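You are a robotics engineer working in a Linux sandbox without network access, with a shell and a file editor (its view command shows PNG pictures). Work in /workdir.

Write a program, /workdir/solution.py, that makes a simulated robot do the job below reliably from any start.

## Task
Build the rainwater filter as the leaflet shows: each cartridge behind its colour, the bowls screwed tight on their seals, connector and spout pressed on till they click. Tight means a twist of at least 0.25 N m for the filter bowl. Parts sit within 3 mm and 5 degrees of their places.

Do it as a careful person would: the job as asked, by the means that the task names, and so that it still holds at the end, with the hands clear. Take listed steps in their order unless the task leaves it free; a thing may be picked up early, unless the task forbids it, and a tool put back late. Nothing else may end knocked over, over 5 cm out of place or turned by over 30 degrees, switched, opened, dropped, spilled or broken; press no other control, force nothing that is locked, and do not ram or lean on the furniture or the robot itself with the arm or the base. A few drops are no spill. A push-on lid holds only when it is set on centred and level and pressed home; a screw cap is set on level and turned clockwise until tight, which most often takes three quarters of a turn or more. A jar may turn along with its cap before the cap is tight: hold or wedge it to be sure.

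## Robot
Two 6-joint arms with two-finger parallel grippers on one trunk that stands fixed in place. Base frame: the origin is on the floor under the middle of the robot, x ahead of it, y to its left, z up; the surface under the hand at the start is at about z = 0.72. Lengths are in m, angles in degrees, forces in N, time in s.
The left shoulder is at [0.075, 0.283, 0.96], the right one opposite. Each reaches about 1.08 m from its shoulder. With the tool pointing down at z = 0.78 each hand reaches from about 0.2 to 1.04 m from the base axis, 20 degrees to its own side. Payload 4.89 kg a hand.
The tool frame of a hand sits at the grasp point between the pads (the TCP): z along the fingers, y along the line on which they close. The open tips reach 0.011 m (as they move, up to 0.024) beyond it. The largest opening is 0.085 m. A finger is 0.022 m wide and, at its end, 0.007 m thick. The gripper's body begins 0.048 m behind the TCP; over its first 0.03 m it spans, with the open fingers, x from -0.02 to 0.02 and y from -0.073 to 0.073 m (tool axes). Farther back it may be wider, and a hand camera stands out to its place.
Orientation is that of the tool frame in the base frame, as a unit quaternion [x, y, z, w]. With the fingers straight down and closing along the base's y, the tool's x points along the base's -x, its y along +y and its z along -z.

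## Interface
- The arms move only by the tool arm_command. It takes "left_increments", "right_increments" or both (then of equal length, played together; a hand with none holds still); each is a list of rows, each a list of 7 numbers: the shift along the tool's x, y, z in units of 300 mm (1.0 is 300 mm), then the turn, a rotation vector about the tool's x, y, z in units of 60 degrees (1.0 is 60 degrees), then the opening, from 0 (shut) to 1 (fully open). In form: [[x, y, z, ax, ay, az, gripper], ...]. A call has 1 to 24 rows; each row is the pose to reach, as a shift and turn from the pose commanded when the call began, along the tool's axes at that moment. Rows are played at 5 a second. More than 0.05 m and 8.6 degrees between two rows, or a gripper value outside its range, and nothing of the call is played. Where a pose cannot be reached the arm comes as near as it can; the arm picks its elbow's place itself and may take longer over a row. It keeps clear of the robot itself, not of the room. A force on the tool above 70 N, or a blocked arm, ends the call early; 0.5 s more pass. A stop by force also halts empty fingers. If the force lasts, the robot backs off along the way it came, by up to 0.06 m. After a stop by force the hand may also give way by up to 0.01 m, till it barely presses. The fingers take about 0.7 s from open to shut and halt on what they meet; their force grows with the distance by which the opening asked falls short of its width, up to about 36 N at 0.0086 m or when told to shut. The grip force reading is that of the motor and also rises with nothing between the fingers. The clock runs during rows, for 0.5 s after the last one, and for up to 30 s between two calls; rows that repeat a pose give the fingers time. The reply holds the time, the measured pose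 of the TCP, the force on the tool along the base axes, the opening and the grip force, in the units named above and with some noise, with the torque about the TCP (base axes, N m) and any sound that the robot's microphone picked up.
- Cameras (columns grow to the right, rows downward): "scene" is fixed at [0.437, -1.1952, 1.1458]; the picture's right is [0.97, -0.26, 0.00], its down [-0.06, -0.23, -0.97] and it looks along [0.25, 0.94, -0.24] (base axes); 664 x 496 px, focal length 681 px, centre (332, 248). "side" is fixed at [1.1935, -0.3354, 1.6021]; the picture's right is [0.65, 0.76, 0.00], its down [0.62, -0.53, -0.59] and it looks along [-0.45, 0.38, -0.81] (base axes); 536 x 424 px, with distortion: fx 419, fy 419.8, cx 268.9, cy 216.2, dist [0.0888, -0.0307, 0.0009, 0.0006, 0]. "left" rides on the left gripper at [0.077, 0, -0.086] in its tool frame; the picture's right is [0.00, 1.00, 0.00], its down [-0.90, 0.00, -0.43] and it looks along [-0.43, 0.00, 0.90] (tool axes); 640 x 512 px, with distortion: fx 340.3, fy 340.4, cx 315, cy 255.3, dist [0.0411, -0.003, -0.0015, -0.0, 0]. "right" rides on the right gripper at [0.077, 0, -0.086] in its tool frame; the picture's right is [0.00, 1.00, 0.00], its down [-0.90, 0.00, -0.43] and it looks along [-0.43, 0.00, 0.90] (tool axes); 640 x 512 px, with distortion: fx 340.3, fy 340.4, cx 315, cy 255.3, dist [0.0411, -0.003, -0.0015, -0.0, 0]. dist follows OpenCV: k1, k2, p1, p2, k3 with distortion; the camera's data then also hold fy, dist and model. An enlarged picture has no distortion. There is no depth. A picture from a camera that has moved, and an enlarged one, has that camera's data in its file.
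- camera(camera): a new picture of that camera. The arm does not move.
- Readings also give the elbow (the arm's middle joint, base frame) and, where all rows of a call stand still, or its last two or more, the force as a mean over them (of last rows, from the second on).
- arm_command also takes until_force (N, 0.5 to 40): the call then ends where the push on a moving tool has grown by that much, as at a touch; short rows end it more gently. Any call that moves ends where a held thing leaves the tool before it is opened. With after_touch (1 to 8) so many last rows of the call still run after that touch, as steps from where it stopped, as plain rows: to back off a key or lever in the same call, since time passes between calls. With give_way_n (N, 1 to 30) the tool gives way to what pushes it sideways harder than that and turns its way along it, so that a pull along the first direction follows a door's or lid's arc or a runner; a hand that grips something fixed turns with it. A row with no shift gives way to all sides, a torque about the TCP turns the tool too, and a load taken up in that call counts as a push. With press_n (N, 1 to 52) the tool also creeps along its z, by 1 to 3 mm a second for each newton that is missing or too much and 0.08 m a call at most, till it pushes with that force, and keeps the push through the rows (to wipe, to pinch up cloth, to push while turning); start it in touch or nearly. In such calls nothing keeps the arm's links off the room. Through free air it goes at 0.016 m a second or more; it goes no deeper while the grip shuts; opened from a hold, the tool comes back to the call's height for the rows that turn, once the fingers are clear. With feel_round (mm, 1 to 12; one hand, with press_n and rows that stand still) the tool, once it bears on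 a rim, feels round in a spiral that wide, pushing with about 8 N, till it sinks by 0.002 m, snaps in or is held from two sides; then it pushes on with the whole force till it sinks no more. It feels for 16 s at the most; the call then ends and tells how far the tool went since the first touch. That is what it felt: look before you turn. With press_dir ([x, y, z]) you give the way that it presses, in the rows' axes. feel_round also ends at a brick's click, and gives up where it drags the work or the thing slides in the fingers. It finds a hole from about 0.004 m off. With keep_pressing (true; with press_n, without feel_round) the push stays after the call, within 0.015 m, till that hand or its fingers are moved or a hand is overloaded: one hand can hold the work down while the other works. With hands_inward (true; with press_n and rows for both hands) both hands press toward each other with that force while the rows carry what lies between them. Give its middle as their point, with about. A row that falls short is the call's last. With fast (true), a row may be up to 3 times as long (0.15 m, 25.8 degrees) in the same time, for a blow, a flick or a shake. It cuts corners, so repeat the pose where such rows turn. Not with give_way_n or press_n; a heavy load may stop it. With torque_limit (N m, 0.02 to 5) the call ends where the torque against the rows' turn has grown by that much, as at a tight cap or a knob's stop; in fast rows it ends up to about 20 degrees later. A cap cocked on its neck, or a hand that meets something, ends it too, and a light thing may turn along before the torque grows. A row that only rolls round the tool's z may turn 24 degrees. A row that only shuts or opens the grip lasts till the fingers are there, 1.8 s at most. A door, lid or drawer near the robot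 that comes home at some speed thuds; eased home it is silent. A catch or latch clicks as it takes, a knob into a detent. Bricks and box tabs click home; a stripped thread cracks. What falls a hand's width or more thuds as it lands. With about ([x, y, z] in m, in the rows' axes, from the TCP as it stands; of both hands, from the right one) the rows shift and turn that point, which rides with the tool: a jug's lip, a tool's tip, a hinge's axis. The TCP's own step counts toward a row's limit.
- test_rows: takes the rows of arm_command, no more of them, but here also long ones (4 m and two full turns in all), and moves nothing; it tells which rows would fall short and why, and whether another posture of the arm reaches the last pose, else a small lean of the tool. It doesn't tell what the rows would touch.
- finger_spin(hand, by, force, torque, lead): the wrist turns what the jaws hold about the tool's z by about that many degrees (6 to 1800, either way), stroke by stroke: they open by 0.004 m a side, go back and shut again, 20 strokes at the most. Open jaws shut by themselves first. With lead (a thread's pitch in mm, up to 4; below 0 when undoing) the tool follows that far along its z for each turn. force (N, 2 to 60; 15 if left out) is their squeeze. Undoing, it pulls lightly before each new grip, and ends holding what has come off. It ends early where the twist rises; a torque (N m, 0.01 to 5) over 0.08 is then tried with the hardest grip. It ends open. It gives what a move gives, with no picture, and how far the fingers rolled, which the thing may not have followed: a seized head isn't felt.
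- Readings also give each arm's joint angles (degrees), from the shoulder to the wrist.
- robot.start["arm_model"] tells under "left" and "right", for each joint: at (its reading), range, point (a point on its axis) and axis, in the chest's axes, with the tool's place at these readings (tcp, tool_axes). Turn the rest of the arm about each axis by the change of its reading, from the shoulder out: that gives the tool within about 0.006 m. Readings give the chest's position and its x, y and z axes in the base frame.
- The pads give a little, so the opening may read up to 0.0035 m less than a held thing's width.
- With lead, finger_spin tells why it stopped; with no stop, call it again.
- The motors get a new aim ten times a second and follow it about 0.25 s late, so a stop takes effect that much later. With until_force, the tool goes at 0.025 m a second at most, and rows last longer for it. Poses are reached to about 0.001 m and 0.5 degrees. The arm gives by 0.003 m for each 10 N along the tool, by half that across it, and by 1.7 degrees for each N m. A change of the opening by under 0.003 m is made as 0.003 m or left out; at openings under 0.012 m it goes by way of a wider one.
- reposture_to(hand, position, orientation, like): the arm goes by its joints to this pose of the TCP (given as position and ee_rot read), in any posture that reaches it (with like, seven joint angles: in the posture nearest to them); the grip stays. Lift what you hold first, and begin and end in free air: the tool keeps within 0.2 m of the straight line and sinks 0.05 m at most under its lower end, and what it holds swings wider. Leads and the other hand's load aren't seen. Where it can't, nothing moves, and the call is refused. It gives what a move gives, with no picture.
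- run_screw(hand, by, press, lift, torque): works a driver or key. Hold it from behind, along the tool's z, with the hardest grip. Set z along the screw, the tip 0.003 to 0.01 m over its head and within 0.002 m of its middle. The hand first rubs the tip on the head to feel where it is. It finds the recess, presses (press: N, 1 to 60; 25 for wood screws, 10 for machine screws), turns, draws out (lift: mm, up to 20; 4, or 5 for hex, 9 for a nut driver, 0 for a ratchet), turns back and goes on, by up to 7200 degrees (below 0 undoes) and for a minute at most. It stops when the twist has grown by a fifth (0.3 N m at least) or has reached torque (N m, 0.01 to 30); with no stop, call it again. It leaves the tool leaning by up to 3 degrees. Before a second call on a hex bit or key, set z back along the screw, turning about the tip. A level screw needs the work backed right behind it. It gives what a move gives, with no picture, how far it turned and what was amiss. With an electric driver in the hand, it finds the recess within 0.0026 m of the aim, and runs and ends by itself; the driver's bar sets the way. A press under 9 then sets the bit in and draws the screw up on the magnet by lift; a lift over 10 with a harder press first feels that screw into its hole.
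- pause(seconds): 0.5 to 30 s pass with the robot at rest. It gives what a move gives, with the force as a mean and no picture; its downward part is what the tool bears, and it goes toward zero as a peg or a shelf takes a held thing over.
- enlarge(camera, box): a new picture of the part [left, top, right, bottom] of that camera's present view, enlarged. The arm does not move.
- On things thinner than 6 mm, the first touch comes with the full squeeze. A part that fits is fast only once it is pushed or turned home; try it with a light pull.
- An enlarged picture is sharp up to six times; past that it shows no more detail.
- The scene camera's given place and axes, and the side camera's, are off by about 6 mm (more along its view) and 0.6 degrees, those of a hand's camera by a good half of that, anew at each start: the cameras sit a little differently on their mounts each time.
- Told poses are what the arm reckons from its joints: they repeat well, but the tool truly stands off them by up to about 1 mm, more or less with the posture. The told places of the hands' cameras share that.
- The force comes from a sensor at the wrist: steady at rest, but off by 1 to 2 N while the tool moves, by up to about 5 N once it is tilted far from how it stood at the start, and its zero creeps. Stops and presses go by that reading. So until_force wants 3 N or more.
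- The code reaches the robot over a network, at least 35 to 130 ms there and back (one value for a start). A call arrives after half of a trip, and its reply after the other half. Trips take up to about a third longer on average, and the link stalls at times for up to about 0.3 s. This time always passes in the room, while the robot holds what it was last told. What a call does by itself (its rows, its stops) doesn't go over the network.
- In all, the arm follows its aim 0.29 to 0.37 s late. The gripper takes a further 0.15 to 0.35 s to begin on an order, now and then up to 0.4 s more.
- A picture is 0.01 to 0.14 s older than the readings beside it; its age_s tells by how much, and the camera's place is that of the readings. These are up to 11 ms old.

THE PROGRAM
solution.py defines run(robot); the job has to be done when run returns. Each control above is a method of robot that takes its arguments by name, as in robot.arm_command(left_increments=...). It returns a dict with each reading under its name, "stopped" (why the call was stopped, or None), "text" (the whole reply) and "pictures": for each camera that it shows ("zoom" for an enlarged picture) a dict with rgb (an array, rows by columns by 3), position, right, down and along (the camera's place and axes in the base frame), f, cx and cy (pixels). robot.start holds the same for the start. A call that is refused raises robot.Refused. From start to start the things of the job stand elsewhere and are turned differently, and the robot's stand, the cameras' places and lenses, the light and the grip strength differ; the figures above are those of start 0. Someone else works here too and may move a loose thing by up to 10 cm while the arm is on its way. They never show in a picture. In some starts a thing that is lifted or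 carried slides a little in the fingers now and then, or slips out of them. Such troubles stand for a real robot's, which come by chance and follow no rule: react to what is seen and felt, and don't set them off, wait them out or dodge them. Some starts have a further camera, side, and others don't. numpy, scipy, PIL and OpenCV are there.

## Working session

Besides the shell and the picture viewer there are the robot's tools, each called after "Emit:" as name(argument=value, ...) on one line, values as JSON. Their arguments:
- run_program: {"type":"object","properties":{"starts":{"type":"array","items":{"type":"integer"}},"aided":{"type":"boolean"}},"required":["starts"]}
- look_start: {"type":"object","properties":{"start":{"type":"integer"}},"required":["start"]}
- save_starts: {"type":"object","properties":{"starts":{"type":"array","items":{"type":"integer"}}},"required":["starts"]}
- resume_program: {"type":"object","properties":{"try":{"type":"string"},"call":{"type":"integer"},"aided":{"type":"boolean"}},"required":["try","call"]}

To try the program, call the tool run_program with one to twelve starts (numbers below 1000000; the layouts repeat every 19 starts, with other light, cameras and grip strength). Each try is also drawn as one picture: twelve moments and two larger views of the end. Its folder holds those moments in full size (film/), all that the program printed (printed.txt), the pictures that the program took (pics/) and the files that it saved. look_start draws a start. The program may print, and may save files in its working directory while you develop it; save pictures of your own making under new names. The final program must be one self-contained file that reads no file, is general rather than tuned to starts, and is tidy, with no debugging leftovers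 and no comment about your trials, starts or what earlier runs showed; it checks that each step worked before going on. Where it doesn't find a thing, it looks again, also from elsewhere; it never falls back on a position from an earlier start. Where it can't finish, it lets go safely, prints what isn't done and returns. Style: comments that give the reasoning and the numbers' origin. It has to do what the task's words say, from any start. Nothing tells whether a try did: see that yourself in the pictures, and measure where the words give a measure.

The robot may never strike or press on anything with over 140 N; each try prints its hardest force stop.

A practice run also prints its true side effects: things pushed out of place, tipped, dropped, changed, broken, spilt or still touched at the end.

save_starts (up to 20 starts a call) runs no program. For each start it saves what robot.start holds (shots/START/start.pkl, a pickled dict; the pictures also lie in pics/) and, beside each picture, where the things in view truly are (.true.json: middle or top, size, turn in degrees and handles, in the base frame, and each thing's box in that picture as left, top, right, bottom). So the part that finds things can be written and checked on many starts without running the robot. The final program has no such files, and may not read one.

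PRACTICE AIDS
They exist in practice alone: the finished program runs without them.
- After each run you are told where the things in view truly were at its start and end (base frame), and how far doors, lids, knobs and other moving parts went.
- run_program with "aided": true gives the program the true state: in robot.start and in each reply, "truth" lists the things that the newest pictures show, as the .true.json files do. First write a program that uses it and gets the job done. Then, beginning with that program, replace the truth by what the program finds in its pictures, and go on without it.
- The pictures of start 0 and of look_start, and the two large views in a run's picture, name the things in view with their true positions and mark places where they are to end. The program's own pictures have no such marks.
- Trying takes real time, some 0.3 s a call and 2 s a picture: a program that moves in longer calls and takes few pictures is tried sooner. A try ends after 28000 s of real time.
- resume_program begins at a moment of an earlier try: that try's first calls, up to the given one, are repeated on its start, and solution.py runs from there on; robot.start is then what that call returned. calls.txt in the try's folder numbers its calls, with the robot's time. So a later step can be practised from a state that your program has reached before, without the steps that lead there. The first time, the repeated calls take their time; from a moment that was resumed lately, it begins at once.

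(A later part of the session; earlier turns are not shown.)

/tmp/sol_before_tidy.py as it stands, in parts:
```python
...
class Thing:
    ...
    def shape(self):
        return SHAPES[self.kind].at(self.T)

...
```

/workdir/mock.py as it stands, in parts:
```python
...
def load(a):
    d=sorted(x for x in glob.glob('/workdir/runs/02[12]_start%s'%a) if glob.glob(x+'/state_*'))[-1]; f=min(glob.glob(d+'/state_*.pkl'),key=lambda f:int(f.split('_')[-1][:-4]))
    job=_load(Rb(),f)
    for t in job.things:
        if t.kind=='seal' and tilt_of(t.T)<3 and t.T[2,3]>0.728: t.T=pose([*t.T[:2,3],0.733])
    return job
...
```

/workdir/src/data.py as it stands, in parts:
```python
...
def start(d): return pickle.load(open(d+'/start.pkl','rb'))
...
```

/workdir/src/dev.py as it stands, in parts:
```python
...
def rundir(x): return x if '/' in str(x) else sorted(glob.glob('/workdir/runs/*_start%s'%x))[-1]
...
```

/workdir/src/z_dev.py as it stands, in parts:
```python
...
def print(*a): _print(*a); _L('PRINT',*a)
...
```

```bash
cd /workdir; for m in a_head b_arm c_shapes c_models d_view e_see f_search g_hand h_plan i_bench j_job; do awk -v m=$m 'length>120{print m":"NR":"length": "$0}' src/$m.py; done
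```

```text
b_arm:26:126:         tcp, tool_z, fifth = np.array(model["tcp"]) + chest, np.array(model["tool_axes"][2]), unit(np.array(model["axis"][5]))
c_shapes:127:125:     return Shape(*(np.concatenate([getattr(s, field) for s in shapes]) for field in ("frames", "halves", "forms", "paints")))
c_shapes:135:125:     """The frame midway between two points (mm), with z toward the second and x level or along x, and half their distance."""
c_models:8:121:     white=(0.55, -0.05, -0.13, 0.13, 0.05), steel=(0.75, 0.1, -0.14, 0.16, 0.05), chrome=(0.5, -0.25, -0.12, 0.15, 0.06),
c_models:25:133:     return join(drum(10, -0.1, 0, "hole"), drum(22.4, 0, 31.5, "chrome"), drum(21.9, 31.5, 32, "grey"), drum(18.7, 32, 33, "chrome"),
c_models:33:153:                  *(drum(21.8, 29, 35.5, "steel", x) for x in (-PORT, PORT)), drum(12.4, 35.5, 53, "steel", -PORT), drum(8.8, 35.5, 52.7, "steel", PORT)),
c_models:35:136:     "rest": join(box([-125, 125], [-35, 35], [0, 5], "board"), *(box([-125, 125], [11 * s, 17 * s], [5, 13], "pale") for s in (-1, 1))),
c_models:41:137:     "bowl": join(drum(58.4, 0, 13, "navy"), drum(55.4, 13, 92, "clear"), drum(58.4, 92, 112.4, "navy"), drum(52.8, 112.4, 119, "clear")),
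c_models:55:135:     parts = [box([-19, 19], [-20, 20], [-97, -48], "hand"), box([-30, 30], [-37, 37], [-97, -72], "hand"), drum(78, -150, -97, "hand"),
d_view:54:125:         colours = logs(cv2.resize(np.float32(self.rgb), None, fx=0.25, fy=0.25, interpolation=cv2.INTER_AREA)).reshape(-1, 3)
d_view:70:124:     """The same on a linear scale, on which a blurred edge stays in its place; hue counts more, as shade leaves it alone."""
d_view:113:123:     """Puts the views' cameras right. Gives the correction of the mount, the wood's tint and the number of good matches."""
d_view:136:135:     wood = np.concatenate([sample(cv2.blur(np.float32(views[k].rgb), (9, 9)), views[k].project(points)) for (k, points), _ in matches])
e_see:19:129:     return scene[np.arccos(np.clip(toward @ middle / distance, -1, 1)) < size + np.arccos(np.clip((rays @ middle).min(), -1, 1))]
e_see:47:130:         seen = view.inside(view.project(points), 8) & (np.linalg.norm(np.cross(tangents, unit(points - view.eye)), axis=1) > 0.25)
e_see:70:134:         seen = sample(view.tones, view.project(self._cuts(np.arange(WINDOW[0] + self.offsets[0], WINDOW[-1] + self.offsets[-1] + 1))))
e_see:81:132:         peak = np.pad((self.scores[:, 1:-1] >= self.scores[:, :-2]) & (self.scores[:, 1:-1] > self.scores[:, 2:]), [(0, 0), (1, 1)])
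e_see:99:148:     seen = sample(view.tones, view.project(points[:, None, None] + offsets[..., None] * unit(np.cross(tangents, points - view.eye))[:, None, None]))
e_see:118:141:         points, across, steps, clear = (np.concatenate([getattr(e, name) for e in found]) for name in ("points", "across", "steps", "clear"))
e_see:126:127:             offsets, scores = np.concatenate([e.best(g, share * spread) for e, g in zip(found, np.split(guess, cuts))], axis=1)
e_see:128:137:             weights = clear * scores ** 3 / (2 * steps + 0.5 * MM) ** 2 / (1 + ((offsets - guess) / (share * spread + 0.7 * steps)) ** 2)
e_see:131:125:             rows, weights, wanted = np.r_[slopes, rises], np.r_[weights, sunk], np.r_[offsets, TABLE - 1.1 * MM - lows[:, 2]]
e_see:132:123:             change = np.linalg.solve((rows.T * weights) @ rows + np.eye(len(freedom)), (rows.T * weights) @ wanted - total)
f_search:8:129:     """How well (0 to 1) each colour fits one of the paints rather than the wood, in any shade and at any camera's saturation."""
f_search:13:128:         miss = ((colours[..., 1] - scale * red) ** 2 + (colours[..., 2] - scale * blue) ** 2) / spread ** 2 + (shade / 0.2) ** 2
f_search:20:129:     """An image of the likeness to the paints, and of where that tells nothing: on the hand and on known things of like paint."""
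f_search:31:125:     """The likeliest poses within the radius, best first. Each stance is a pose at the origin, with its possible headings."""
f_search:56:128:             score = np.mean([cv2.filter2D(hull, -1, k[..., 0] / (k[..., 0].sum() + 1e-3) - k[..., 1] / (k[..., 1].sum() + 1e-3))
f_search:79:133:     values = np.concatenate([likeness(sample(view.colours, view.project(points)), paints)[showing(join(shape, others), view, points)]
g_hand:31:126:         self.parked, self.ready = pose(self.arm.foot + spin(EZ, planes) @ [0.33, self.arm.offset, 0.19], pointing(planes, 10))
g_hand:66:127:             self.aim, self.rests = (self.measured, 0) if stopped or astray or "press_n" in options else (chunk[-1], self.rests)
h_plan:27:144:     shape = join(gripper_shape(millimetres * MM), box([30, 104], [-20, 20], [-122, -97], "hand"), box([68, 104], [-20, 20], [-97, -76], "hand"))
h_plan:30:126:     return Body(points, np.interp((tip_reach(millimetres * MM) - points[:, 2]) / MM, [0, 20, 70, 120], [0.5, 1.5, 4, 8]) * MM)
h_plan:46:121:         self.hand, self.scene, self.fence = hand, scene, ConvexHull(np.r_[ground, ground + 0.4 * right][:, :2]).equations
h_plan:49:121:         """For each pose how far the arm, the hand and a load (its kind and hold) stay from things, beyond their margins.
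h_plan:55:132:         balls = np.concatenate([places[:, 2:], places[:, 1:2] + np.array([[0.4], [0.6], [0.8]]) * (places[:, 2:3] - places[:, 1:2]),
h_plan:59:130:         allowed = np.repeat([0.095, 0.13], [balls.shape[1], len(body.centres)]) + leeway  # less the forearm's radius, or a cell's
h_plan:61:122:         drawn_in = np.minimum(points[..., 2] - TABLE - 0.33, 0.45 - np.linalg.norm((points - arm.foot)[..., :2], axis=-1))
h_plan:64:143:             result[i] = min(result[i], body.clearance(T, self.scene), part_body(load[0]).clearance(T @ load[1], self.scene) if load else AMPLE)
h_plan:68:128:         """The pose at no less than this height if it can be, moved toward or away from the shoulder as far as reach demands."""
h_plan:70:121:         shifts = np.array(sorted(np.arange(-0.2, 0.1, 0.01), key=abs))[:, None] * outward + max(0, height - T[2, 3]) * EZ
h_plan:92:145:             needed = np.minimum(0.75 * AMPLE, np.min([min(end, 0) + slopes * gap(T, samples)[0] for end, T in zip(ends, (start, goal))], axis=0))
h_plan:122:122:     across = lambda height, width: grips_at(at(height), width, width + 14, ROUND, (90, -90, 65, -65, 115, -115), (7,), 40)
h_plan:127:150:                 grips_at(turn(EZ, azimuth) @ pose([0, 26.3 * MM, 2.3 * MM]), 7, 15, (0, 180), [lean], (4, 1.6)[:1 + (abs(lean) < 10)], 2 * abs(lean))]
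h_plan:129:129:         return grips_at(at(107), 58, 72, ROUND, slight, (9,)) + grips_at(at(90), 56, 72, ROUND, steep, (9,), 10) + across(35, 56)
h_plan:132:131:         return (grips_at(at(48), 12, 28, ROUND, slight, (6, 4, 2)) + grips_at(at(53.5), 12, 28, ROUND, steep + (55, -55), (7,), 20)
h_plan:143:123:                 + [grip for height in (53, 72, 92) for grip in grips_at(at(height), 9, 15, sides, (90, -90), (4, 1.5), 20)]
h_plan:146:126:     return grips_at(at(86), 39, 56, ROUND, slight, (13,)) + grips_at(at(75), 39, 56, ROUND, steep, (11,), 10) + across(50, 39)
i_bench:11:127: # Heights (mm) at which a thing may stand level: first where it is set out, then where it may land on the base or in its place.
i_bench:51:127:     return raised_by(13.4, spin(EX, side * 94)) if kind == "spout" else raised_by(SHAPES[kind].halves[0, 0] / MM, spin(EX, 90))
i_bench:64:124:         propped = [raised_by(height, spin(EX, side * slope)) for side in (-1, 1) for height, slope in ((27, 100), (10, 76))]
i_bench:72:133:     return sorted(views, key=lambda view: -showing(others, view, points).mean() ** 2 / np.linalg.norm(points.mean(0) - view.eye))[:4]
i_bench:87:136:         found, quality, _ = fit(shape, flat, twists(middle, (10, 10, 0.7 * (kind == "base")), (0, 0, swivel)), others, views, tolerance)
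i_bench:90:123:         found, quality, _ = fit(shape, T, twists(middle, (10, 10, 6), (10, 10, 10 * (kind == "spout" or tilt_of(T) > 45))),
i_bench:106:127:         self.ground = np.zeros((0, 3))  # the corners of the area in which things have been seen: there the table is sure to be
i_bench:113:126:         known = (thing for thing in self.things if (thing if thing.seat is None else self.base).sure and thing not in without)
i_bench:118:147:         return join(SHAPES[thing.kind], *(SHAPES[part.kind].at(part.seat) for part in self.things if part.seat is not None and thing is self.base))
i_bench:148:124:         # An empty hand passes over the tallest part (133 mm) in case one has been moved; a load stays low in case it slips.
i_bench:149:122:         # While something is astray, both pass over the built filter's height (170 mm); a load hangs down by up to 120 mm.
i_bench:167:136:             poses = pose(centre - (axes @ (hand.mount[:3, 3] + distance * options[:, 2:] * hand.mount[:3, 2])[..., None])[..., 0], axes)
i_bench:168:134:             costs = abs(wrap(options[:, 0] - bearing)) + abs(options[:, 1] - lean) + 40 * options[:, 2] + 30 * (hand is not self.hand)
i_bench:186:129:             for roll, lean, height in ((-85, 0, 0.3), (0, 0, 0.3), (85, 0, 0.3), (30, 25, 0.3), (-30, -15, 0.38), (0, 15, 0.46)):
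i_bench:239:133:             return distances.min() < slack and (distances < -3 * MM).mean() < share and all(gap(T, twin)[0] > 0.02 for twin in twins)
i_bench:247:152:                 if rating > least and possible(T, 0.1, 0.02 if kind == "seal" else 4 * MM) and agreement(self.laden(thing).at(T), others, best)[1] > 80:
i_bench:263:140:         for turned, distance, share in ((-45, 0.3, 0), (45, 0.3, 0), (0, 0.4, 0), (90, 0.3, 0), (-90, 0.3, 0), (0, 0.55, 0.5), (0, 0.6, 1)):
i_bench:295:145:         T, rating = max((refine(thing.kind, thing.T, others, [view], tolerance) for tolerance in (2 * MM, 6 * MM)), key=lambda result: result[1])
i_bench:309:128:                 if showing(others, view, points).mean() > 0.8 and refine(thing.kind, thing.T, others, [view], 5 * MM)[1] < GONE:
i_bench:327:141:             shares = [{name: likeness(c, [list(PAINTS).index(paint)]).sum() / (len(c) + 5) for name, paint in colours.items()} for c in seen]
i_bench:328:130:             order = max(itertools.permutations(colours), key=lambda order: sum(share[name] for share, name in zip(shares, order)))
j_job:25:129:     cost = 180 - tilt_of(poses[..., 0, :, :]) + abs(arm.angles(poses[..., 0, :, :])[..., 5]) / 15 + 2 * np.maximum(10 - slack, 0)
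j_job:44:123:         """The best hand and grip to bring a part from a pose to a goal, if there is one that costs less than the bound."""
j_job:50:132:         path = shifted(end, np.c_[[low - 8 * MM * pressed, (low + high) / 2, high]] * EZ)  # the fingers may slide 8 mm under a push
j_job:53:156:         picks = np.stack([picks, backed(picks, NEAR / 2), backed(picks, NEAR), backed(picks, HOVER), shifted(picks, 0.04 * (goal.way != "twist") * EZ)], -3)
j_job:54:138:         places = np.stack([(T @ spins)[:, None] @ G for T in path] + [backed((shifted(end, low * EZ) @ spins)[:, None] @ G, RETREAT)], -3)
j_job:59:139:             costs = strain(hand.arm, picks) + 1.5 * strain(hand.arm, places) + [grip.cost for grip in table] + 15 * (hand is not self.hand)
j_job:61:125:                 failures = sum((distance < 0.03) & (angle < 25) for distance, angle in (gap(T, poses) for T in self.shunned))
j_job:74:141:                 return 3 * max(0, 6 - clear / MM) + hidden * (60 if load and goal.way in ("slide", "press") else 10) if clear > 0 else np.inf
j_job:83:132:                 ends = {(hand.side, part, grip.opening, bool(load), (poses[:2].round(4) + 0).tobytes()): (poses, grip, load, target)
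j_job:114:132:         stand = [Goal(pose(0.012 * EZ) @ turn(EZ, angle), self.stand, "slide", 0, 0.018) for angle in ROUND[::2] if self.stand.sure]
j_job:134:161:             finals = sorted(((plan.cost + 15 * bool(angle) + abs(angle) / 4, stops[angle]) for angle, plan in plans.items() if plan), key=lambda final: final[0])
j_job:237:142:         fits = [fit(SHAPES[part.kind], shifted(part.T, slide * MM * unit(across * across[2] - EZ)), freedom, self.scene(part), [view], 5 * MM)
j_job:252:132:             self.measure_hold(hand, view if part.kind not in ("connector", "spout") else hand.snap(part.T[:3, 3] + 0.03 * EZ, 0.05))
j_job:277:129:         hand.settle(paced(pose(part.T[:3, 3]) @ turn(EZ, np.linspace(0, angle, 200)) @ pose(-part.T[:3, 3]) @ hand.aim, 0.01, 3))
j_job:319:121:         for forward, aside in sorted(grid(range(-3, 4), (0, -1, 1)), key=lambda steps: np.hypot(*steps * [1, 1.6]))[:15]:
j_job:342:127:         """The part that has reached a goal, if any: a seal counts once it is round its peg, a push fit once it has clicked."""
j_job:393:121:             # The shut tips are 14 mm thick, the seal's rim is 30 mm from its middle, the neck's top 16 mm over its seat.
j_job:409:134:             costs = strain(hand.arm, np.stack([poses, backed(poses, NEAR)], 1)) + abs(abs(wrap(options[:, 0] - heading(facing))) - 90)
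j_job:437:136:                 options.append((sweep / (1 + abs(lean) / 10) * (1 if hand is self.hand else 0.6), hand, grip, angles[i] + sweep, sweep))
j_job:532:128:             hand.line(back if hand.arm.slack(back) > 0 else self.room(hand).raised(hand.aim, hand.aim[2, 3] + 0.04), step=0.015)
j_job:570:123:         """The leaflet's steps. Within each the far necks come first, so that no hand leans over what it has just built."""
j_job:574:122:         necks = sorted(zip(NECKS, colours), key=lambda neck: -np.linalg.norm(carry(self.base.T, neck[0] * MM * EX[None])))
j_job:576:123:                 + [(f"the {colour} cartridge", f"{colour} cartridge", on_base(x, 48, "set", 0, 20)) for x, colour in necks]
```

```bash
cd /workdir; ls runs | tail -12; d=runs/028_start223; ls $d; ls $d/pics | head -20; ls $d/pics | wc -l; tail -3 $d/log.txt; cat $d/printed.txt; python3 - <<'E'
import pickle
f=open('/workdir/runs/028_start223/calls.pkl','rb')
for i in range(3):
    n,name,kw,rep=pickle.load(f); print(n,name,list(kw),list(rep),{c:list(p) for c,p in rep.get('pictures',{}).items()})
E
cat o1.txt o2.txt
```

```text
026_start203
026_start205
026_start207
027_start198
028_start212
028_start213
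028_start218
028_start219
028_start220
028_start221
028_start223
028_start227
calls.pkl
calls.txt
film
film.png
fits.pkl
log.txt
pics
printed.txt
solution.py
start.pkl
state_106.pkl
state_128.pkl
state_149.pkl
state_171.pkl
state_235.pkl
state_28.pkl
state_313.pkl
state_377.pkl
state_400.pkl
state_53.pkl
state_72.pkl
000_left.json
000_left.png
000_right.json
000_right.png
000_scene.json
000_scene.png
000_side.json
000_side.png
004_left.json
004_left.png
006_left.json
006_left.png
009_left.json
009_left.png
011_left.json
011_left.png
014_left.json
014_left.png
016_left.json
016_left.png
198
 465   940    . r 17  (411.9 -468.2 1151.1|h150.0 t169.7) w14.7 F [-0.1 -0.6 -0.2] Tz0.06  
 465   940 PRINT the filter is built
 465   940 END real 2791 cpu 81
seal: it slipped out of the fingers
bowl: it slipped out of the fingers
the filter is built
1 arm_command ['right_increments'] ['stopped', 'text', 'clock', 'left_position', 'left_ee_rot', 'left_ft_force', 'left_mean force', 'left_torque', 'left_width', 'left_gripper_force', 'left_joint angles', 'left_elbow', 'right_position', 'right_ee_rot', 'right_ft_force', 'right_mean force', 'right_torque', 'right_width', 'right_gripper_force', 'right_joint angles', 'right_elbow', "right joints allow a turn about the tool's z of", 'chest position', 'chest axes', 'truth', 'pictures'] {}
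2 arm_command ['left_increments'] ['stopped', 'text', 'clock', 'left_position', 'left_ee_rot', 'left_ft_force', 'left_mean force', 'left_torque', 'left_width', 'left_gripper_force', 'left_joint angles', 'left_elbow', 'right_position', 'right_ee_rot', 'right_ft_force', 'right_mean force', 'right_torque', 'right_width', 'right_gripper_force', 'right_joint angles', 'right_elbow', "left joints allow a turn about the tool's z of", 'chest position', 'chest axes', 'truth', 'pictures'] {}
3 camera ['camera'] ['stopped', 'text', 'taken', 'truth', 'pictures'] {'left': ['position', 'right', 'down', 'along', 'f', 'cx', 'cy', 'fy', 'dist', 'model', 'age_s']}
0 206 base(706.8 -55.2 720.6|h-96.5 t0.0) spout(836.5 -231.5 733.4|h12.1 t94.0)  con:r24(0,0) spo:r311(49,45)>base-20 spo:r123(45,45) spo:r105(35,35) cpu 8
1 198 base(781.0 51.2 720.0|h-31.0 t0.0) spout(897.8 -116.0 733.4|h-135.5 t94.0)  con:r25(0,0) spo:r328(13,13)>set t76 spo:r266(39,55)>base0 t3 spo:r114(35,35) cpu 84
2 206 base(732.4 0.2 720.6|h-5.5 t0.0) spout(834.8 -138.5 732.0|h99.0 t0.0)  con:r22(0,0) spo:r178(8,8)>base0 t4 spo:r119(35,35) cpu 10
100 204 base(671.8 54.1 719.5|h-84.6 t0.0) spout(840.5 -79.4 733.4|h-144.0 t94.0)  con:r24(0,0) < no hand can b> < missed> < missed> < missed> < missed> < missed> < missed> < missed> < missed> < missed> FAIL the spout could not be fitted cpu 96
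```

```bash
cd /workdir; cat > replay.py <<'E'
# replay.py solutionfile rundir...: feeds a recorded try to a program and checks that it makes the same calls
import sys,pickle,glob,json,numpy as np,time
from PIL import Image
class Differ(BaseException): pass
class Rb:
    class Refused(Exception): pass
    def __init__(s,d):
        s.d=d; s.start=pickle.load(open(d+'/start.pkl','rb')); s.f=open(d+'/calls.pkl','rb'); s.n=0; s.worst=0
        s.pics=sorted(p for p in glob.glob(d+'/pics/*.png') if '/000_' not in p); s.k=0
    def __getattr__(s,name):
        def g(**kw):
            n,nm,k,rep=pickle.load(s.f); s.n=n
            if nm!=name or set(k)!=set(kw): raise Differ((n,nm,name,list(k),list(kw)))
            for key in k:
                if isinstance(k[key],str): ok=k[key]==kw[key]
                else:
                    ok=np.shape(k[key])==np.shape(kw[key])
                    if ok: e=np.abs(np.array(k[key],float)-np.array(kw[key],float)).max(); s.worst=max(s.worst,e); ok=e<1e-3
                if not ok: raise Differ((n,key,np.shape(k[key]),np.shape(kw[key]),s.worst))
            for c,p in rep.get('pictures',{}).items():
                f=s.pics[s.k]; s.k+=1; assert c in f or 'zoom' in f,(f,c,n); p['rgb']=np.array(Image.open(f).convert('RGB'))
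            rep.pop('truth',None); return rep
        return g
for d in sys.argv[2:]:
    ns={'__name__':'sol'}; exec(compile(open(sys.argv[1]).read(),sys.argv[1],'exec'),ns); r=Rb(d); t=time.time()
    try: ns['run'](r); print(d,'same through',r.n,'worst %.1e'%r.worst,'t %.0f'%(time.time()-t),flush=True)
    except Differ as e: print(d,'DIFFERS',e,flush=True)
E
pkill -STOP -f "m10.py 100"; time python3 replay.py /tmp/sol_before_tidy.py runs/028_start223; pkill -CONT -f "m10.py 100"
python3 - <<'E'
import glob,json
for s in range(19):
    f=glob.glob(f'/workdir/shots/{s}/pics/*scene*.true.json')+glob.glob(f'/workdir/shots/{s}/*scene*.true.json')
    t=json.load(open(f[0])); t=t if isinstance(t,list) else t.get('things',t)
    print(s,[(x['name'][:8],[round(v,2) for v in x['centre'][:2]],round(x['yaw']),round(x.get('tilt',0))) for x in t if x['name'] in('filter base','swivel spout')])
E
```

```text
seal: it slipped out of the fingers
bowl: it slipped out of the fingers
the filter is built
runs/028_start223 same through 465 worst 0.0e+00 t 67
0 [('filter b', [0.76, 0.01], 163, 0), ('swivel s', [0.91, -0.19], 21, 100)]
1 [('filter b', [0.75, 0.02], 9, 0), ('swivel s', [0.81, -0.16], -110, 0)]
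2 [('filter b', [0.58, 0.42], 130, 0), ('swivel s', [0.83, 0.36], -27, 0)]
3 [('filter b', [0.77, 0.06], -14, 0), ('swivel s', [0.92, -0.27], -178, 89)]
4 [('filter b', [0.57, 0.39], 151, 0), ('swivel s', [0.96, 0.32], -90, 94)]
5 [('filter b', [0.69, 0.01], 94, 0), ('swivel s', [0.81, -0.15], -93, 0)]
6 [('filter b', [0.69, -0.06], -107, 0), ('swivel s', [0.89, -0.23], 36, 94)]
7 [('filter b', [0.8, -0.13], -5, 0), ('swivel s', [0.9, -0.3], 2, 94)]
8 [('filter b', [0.75, 0.04], 31, 0), ('swivel s', [0.89, -0.34], 58, 94)]
9 [('filter b', [0.7, -0.03], -118, 0), ('swivel s', [0.9, -0.23], -88, 0)]
10 [('filter b', [0.75, 0.06], 142, 0), ('swivel s', [0.88, -0.22], -102, 0)]
11 [('filter b', [0.76, 0.02], -144, 0), ('swivel s', [0.88, -0.22], -96, 0)]
12 [('filter b', [0.55, 0.36], -69, 0), ('swivel s', [0.84, 0.26], 164, 96)]
13 [('filter b', [0.76, 0.01], 176, 0), ('swivel s', [0.87, -0.21], 11, 95)]
14 [('filter b', [0.66, 0.03], -100, 0), ('swivel s', [0.9, -0.29], 32, 94)]
15 [('filter b', [0.75, 0.12], 0, 0), ('swivel s', [0.79, -0.11], 5, 99)]
16 [('filter b', [0.68, -0.03], -73, 0), ('swivel s', [0.8, -0.16], 78, 73)]
17 [('filter b', [0.79, -0.01], 178, 0), ('swivel s', [0.93, -0.2], -177, 86)]
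18 [('filter b', [0.78, 0.01], -4, 0), ('swivel s', [0.84, -0.14], -120, 0)]
real	1m7.603s
user	1m6.284s
sys	0m0.802s
```

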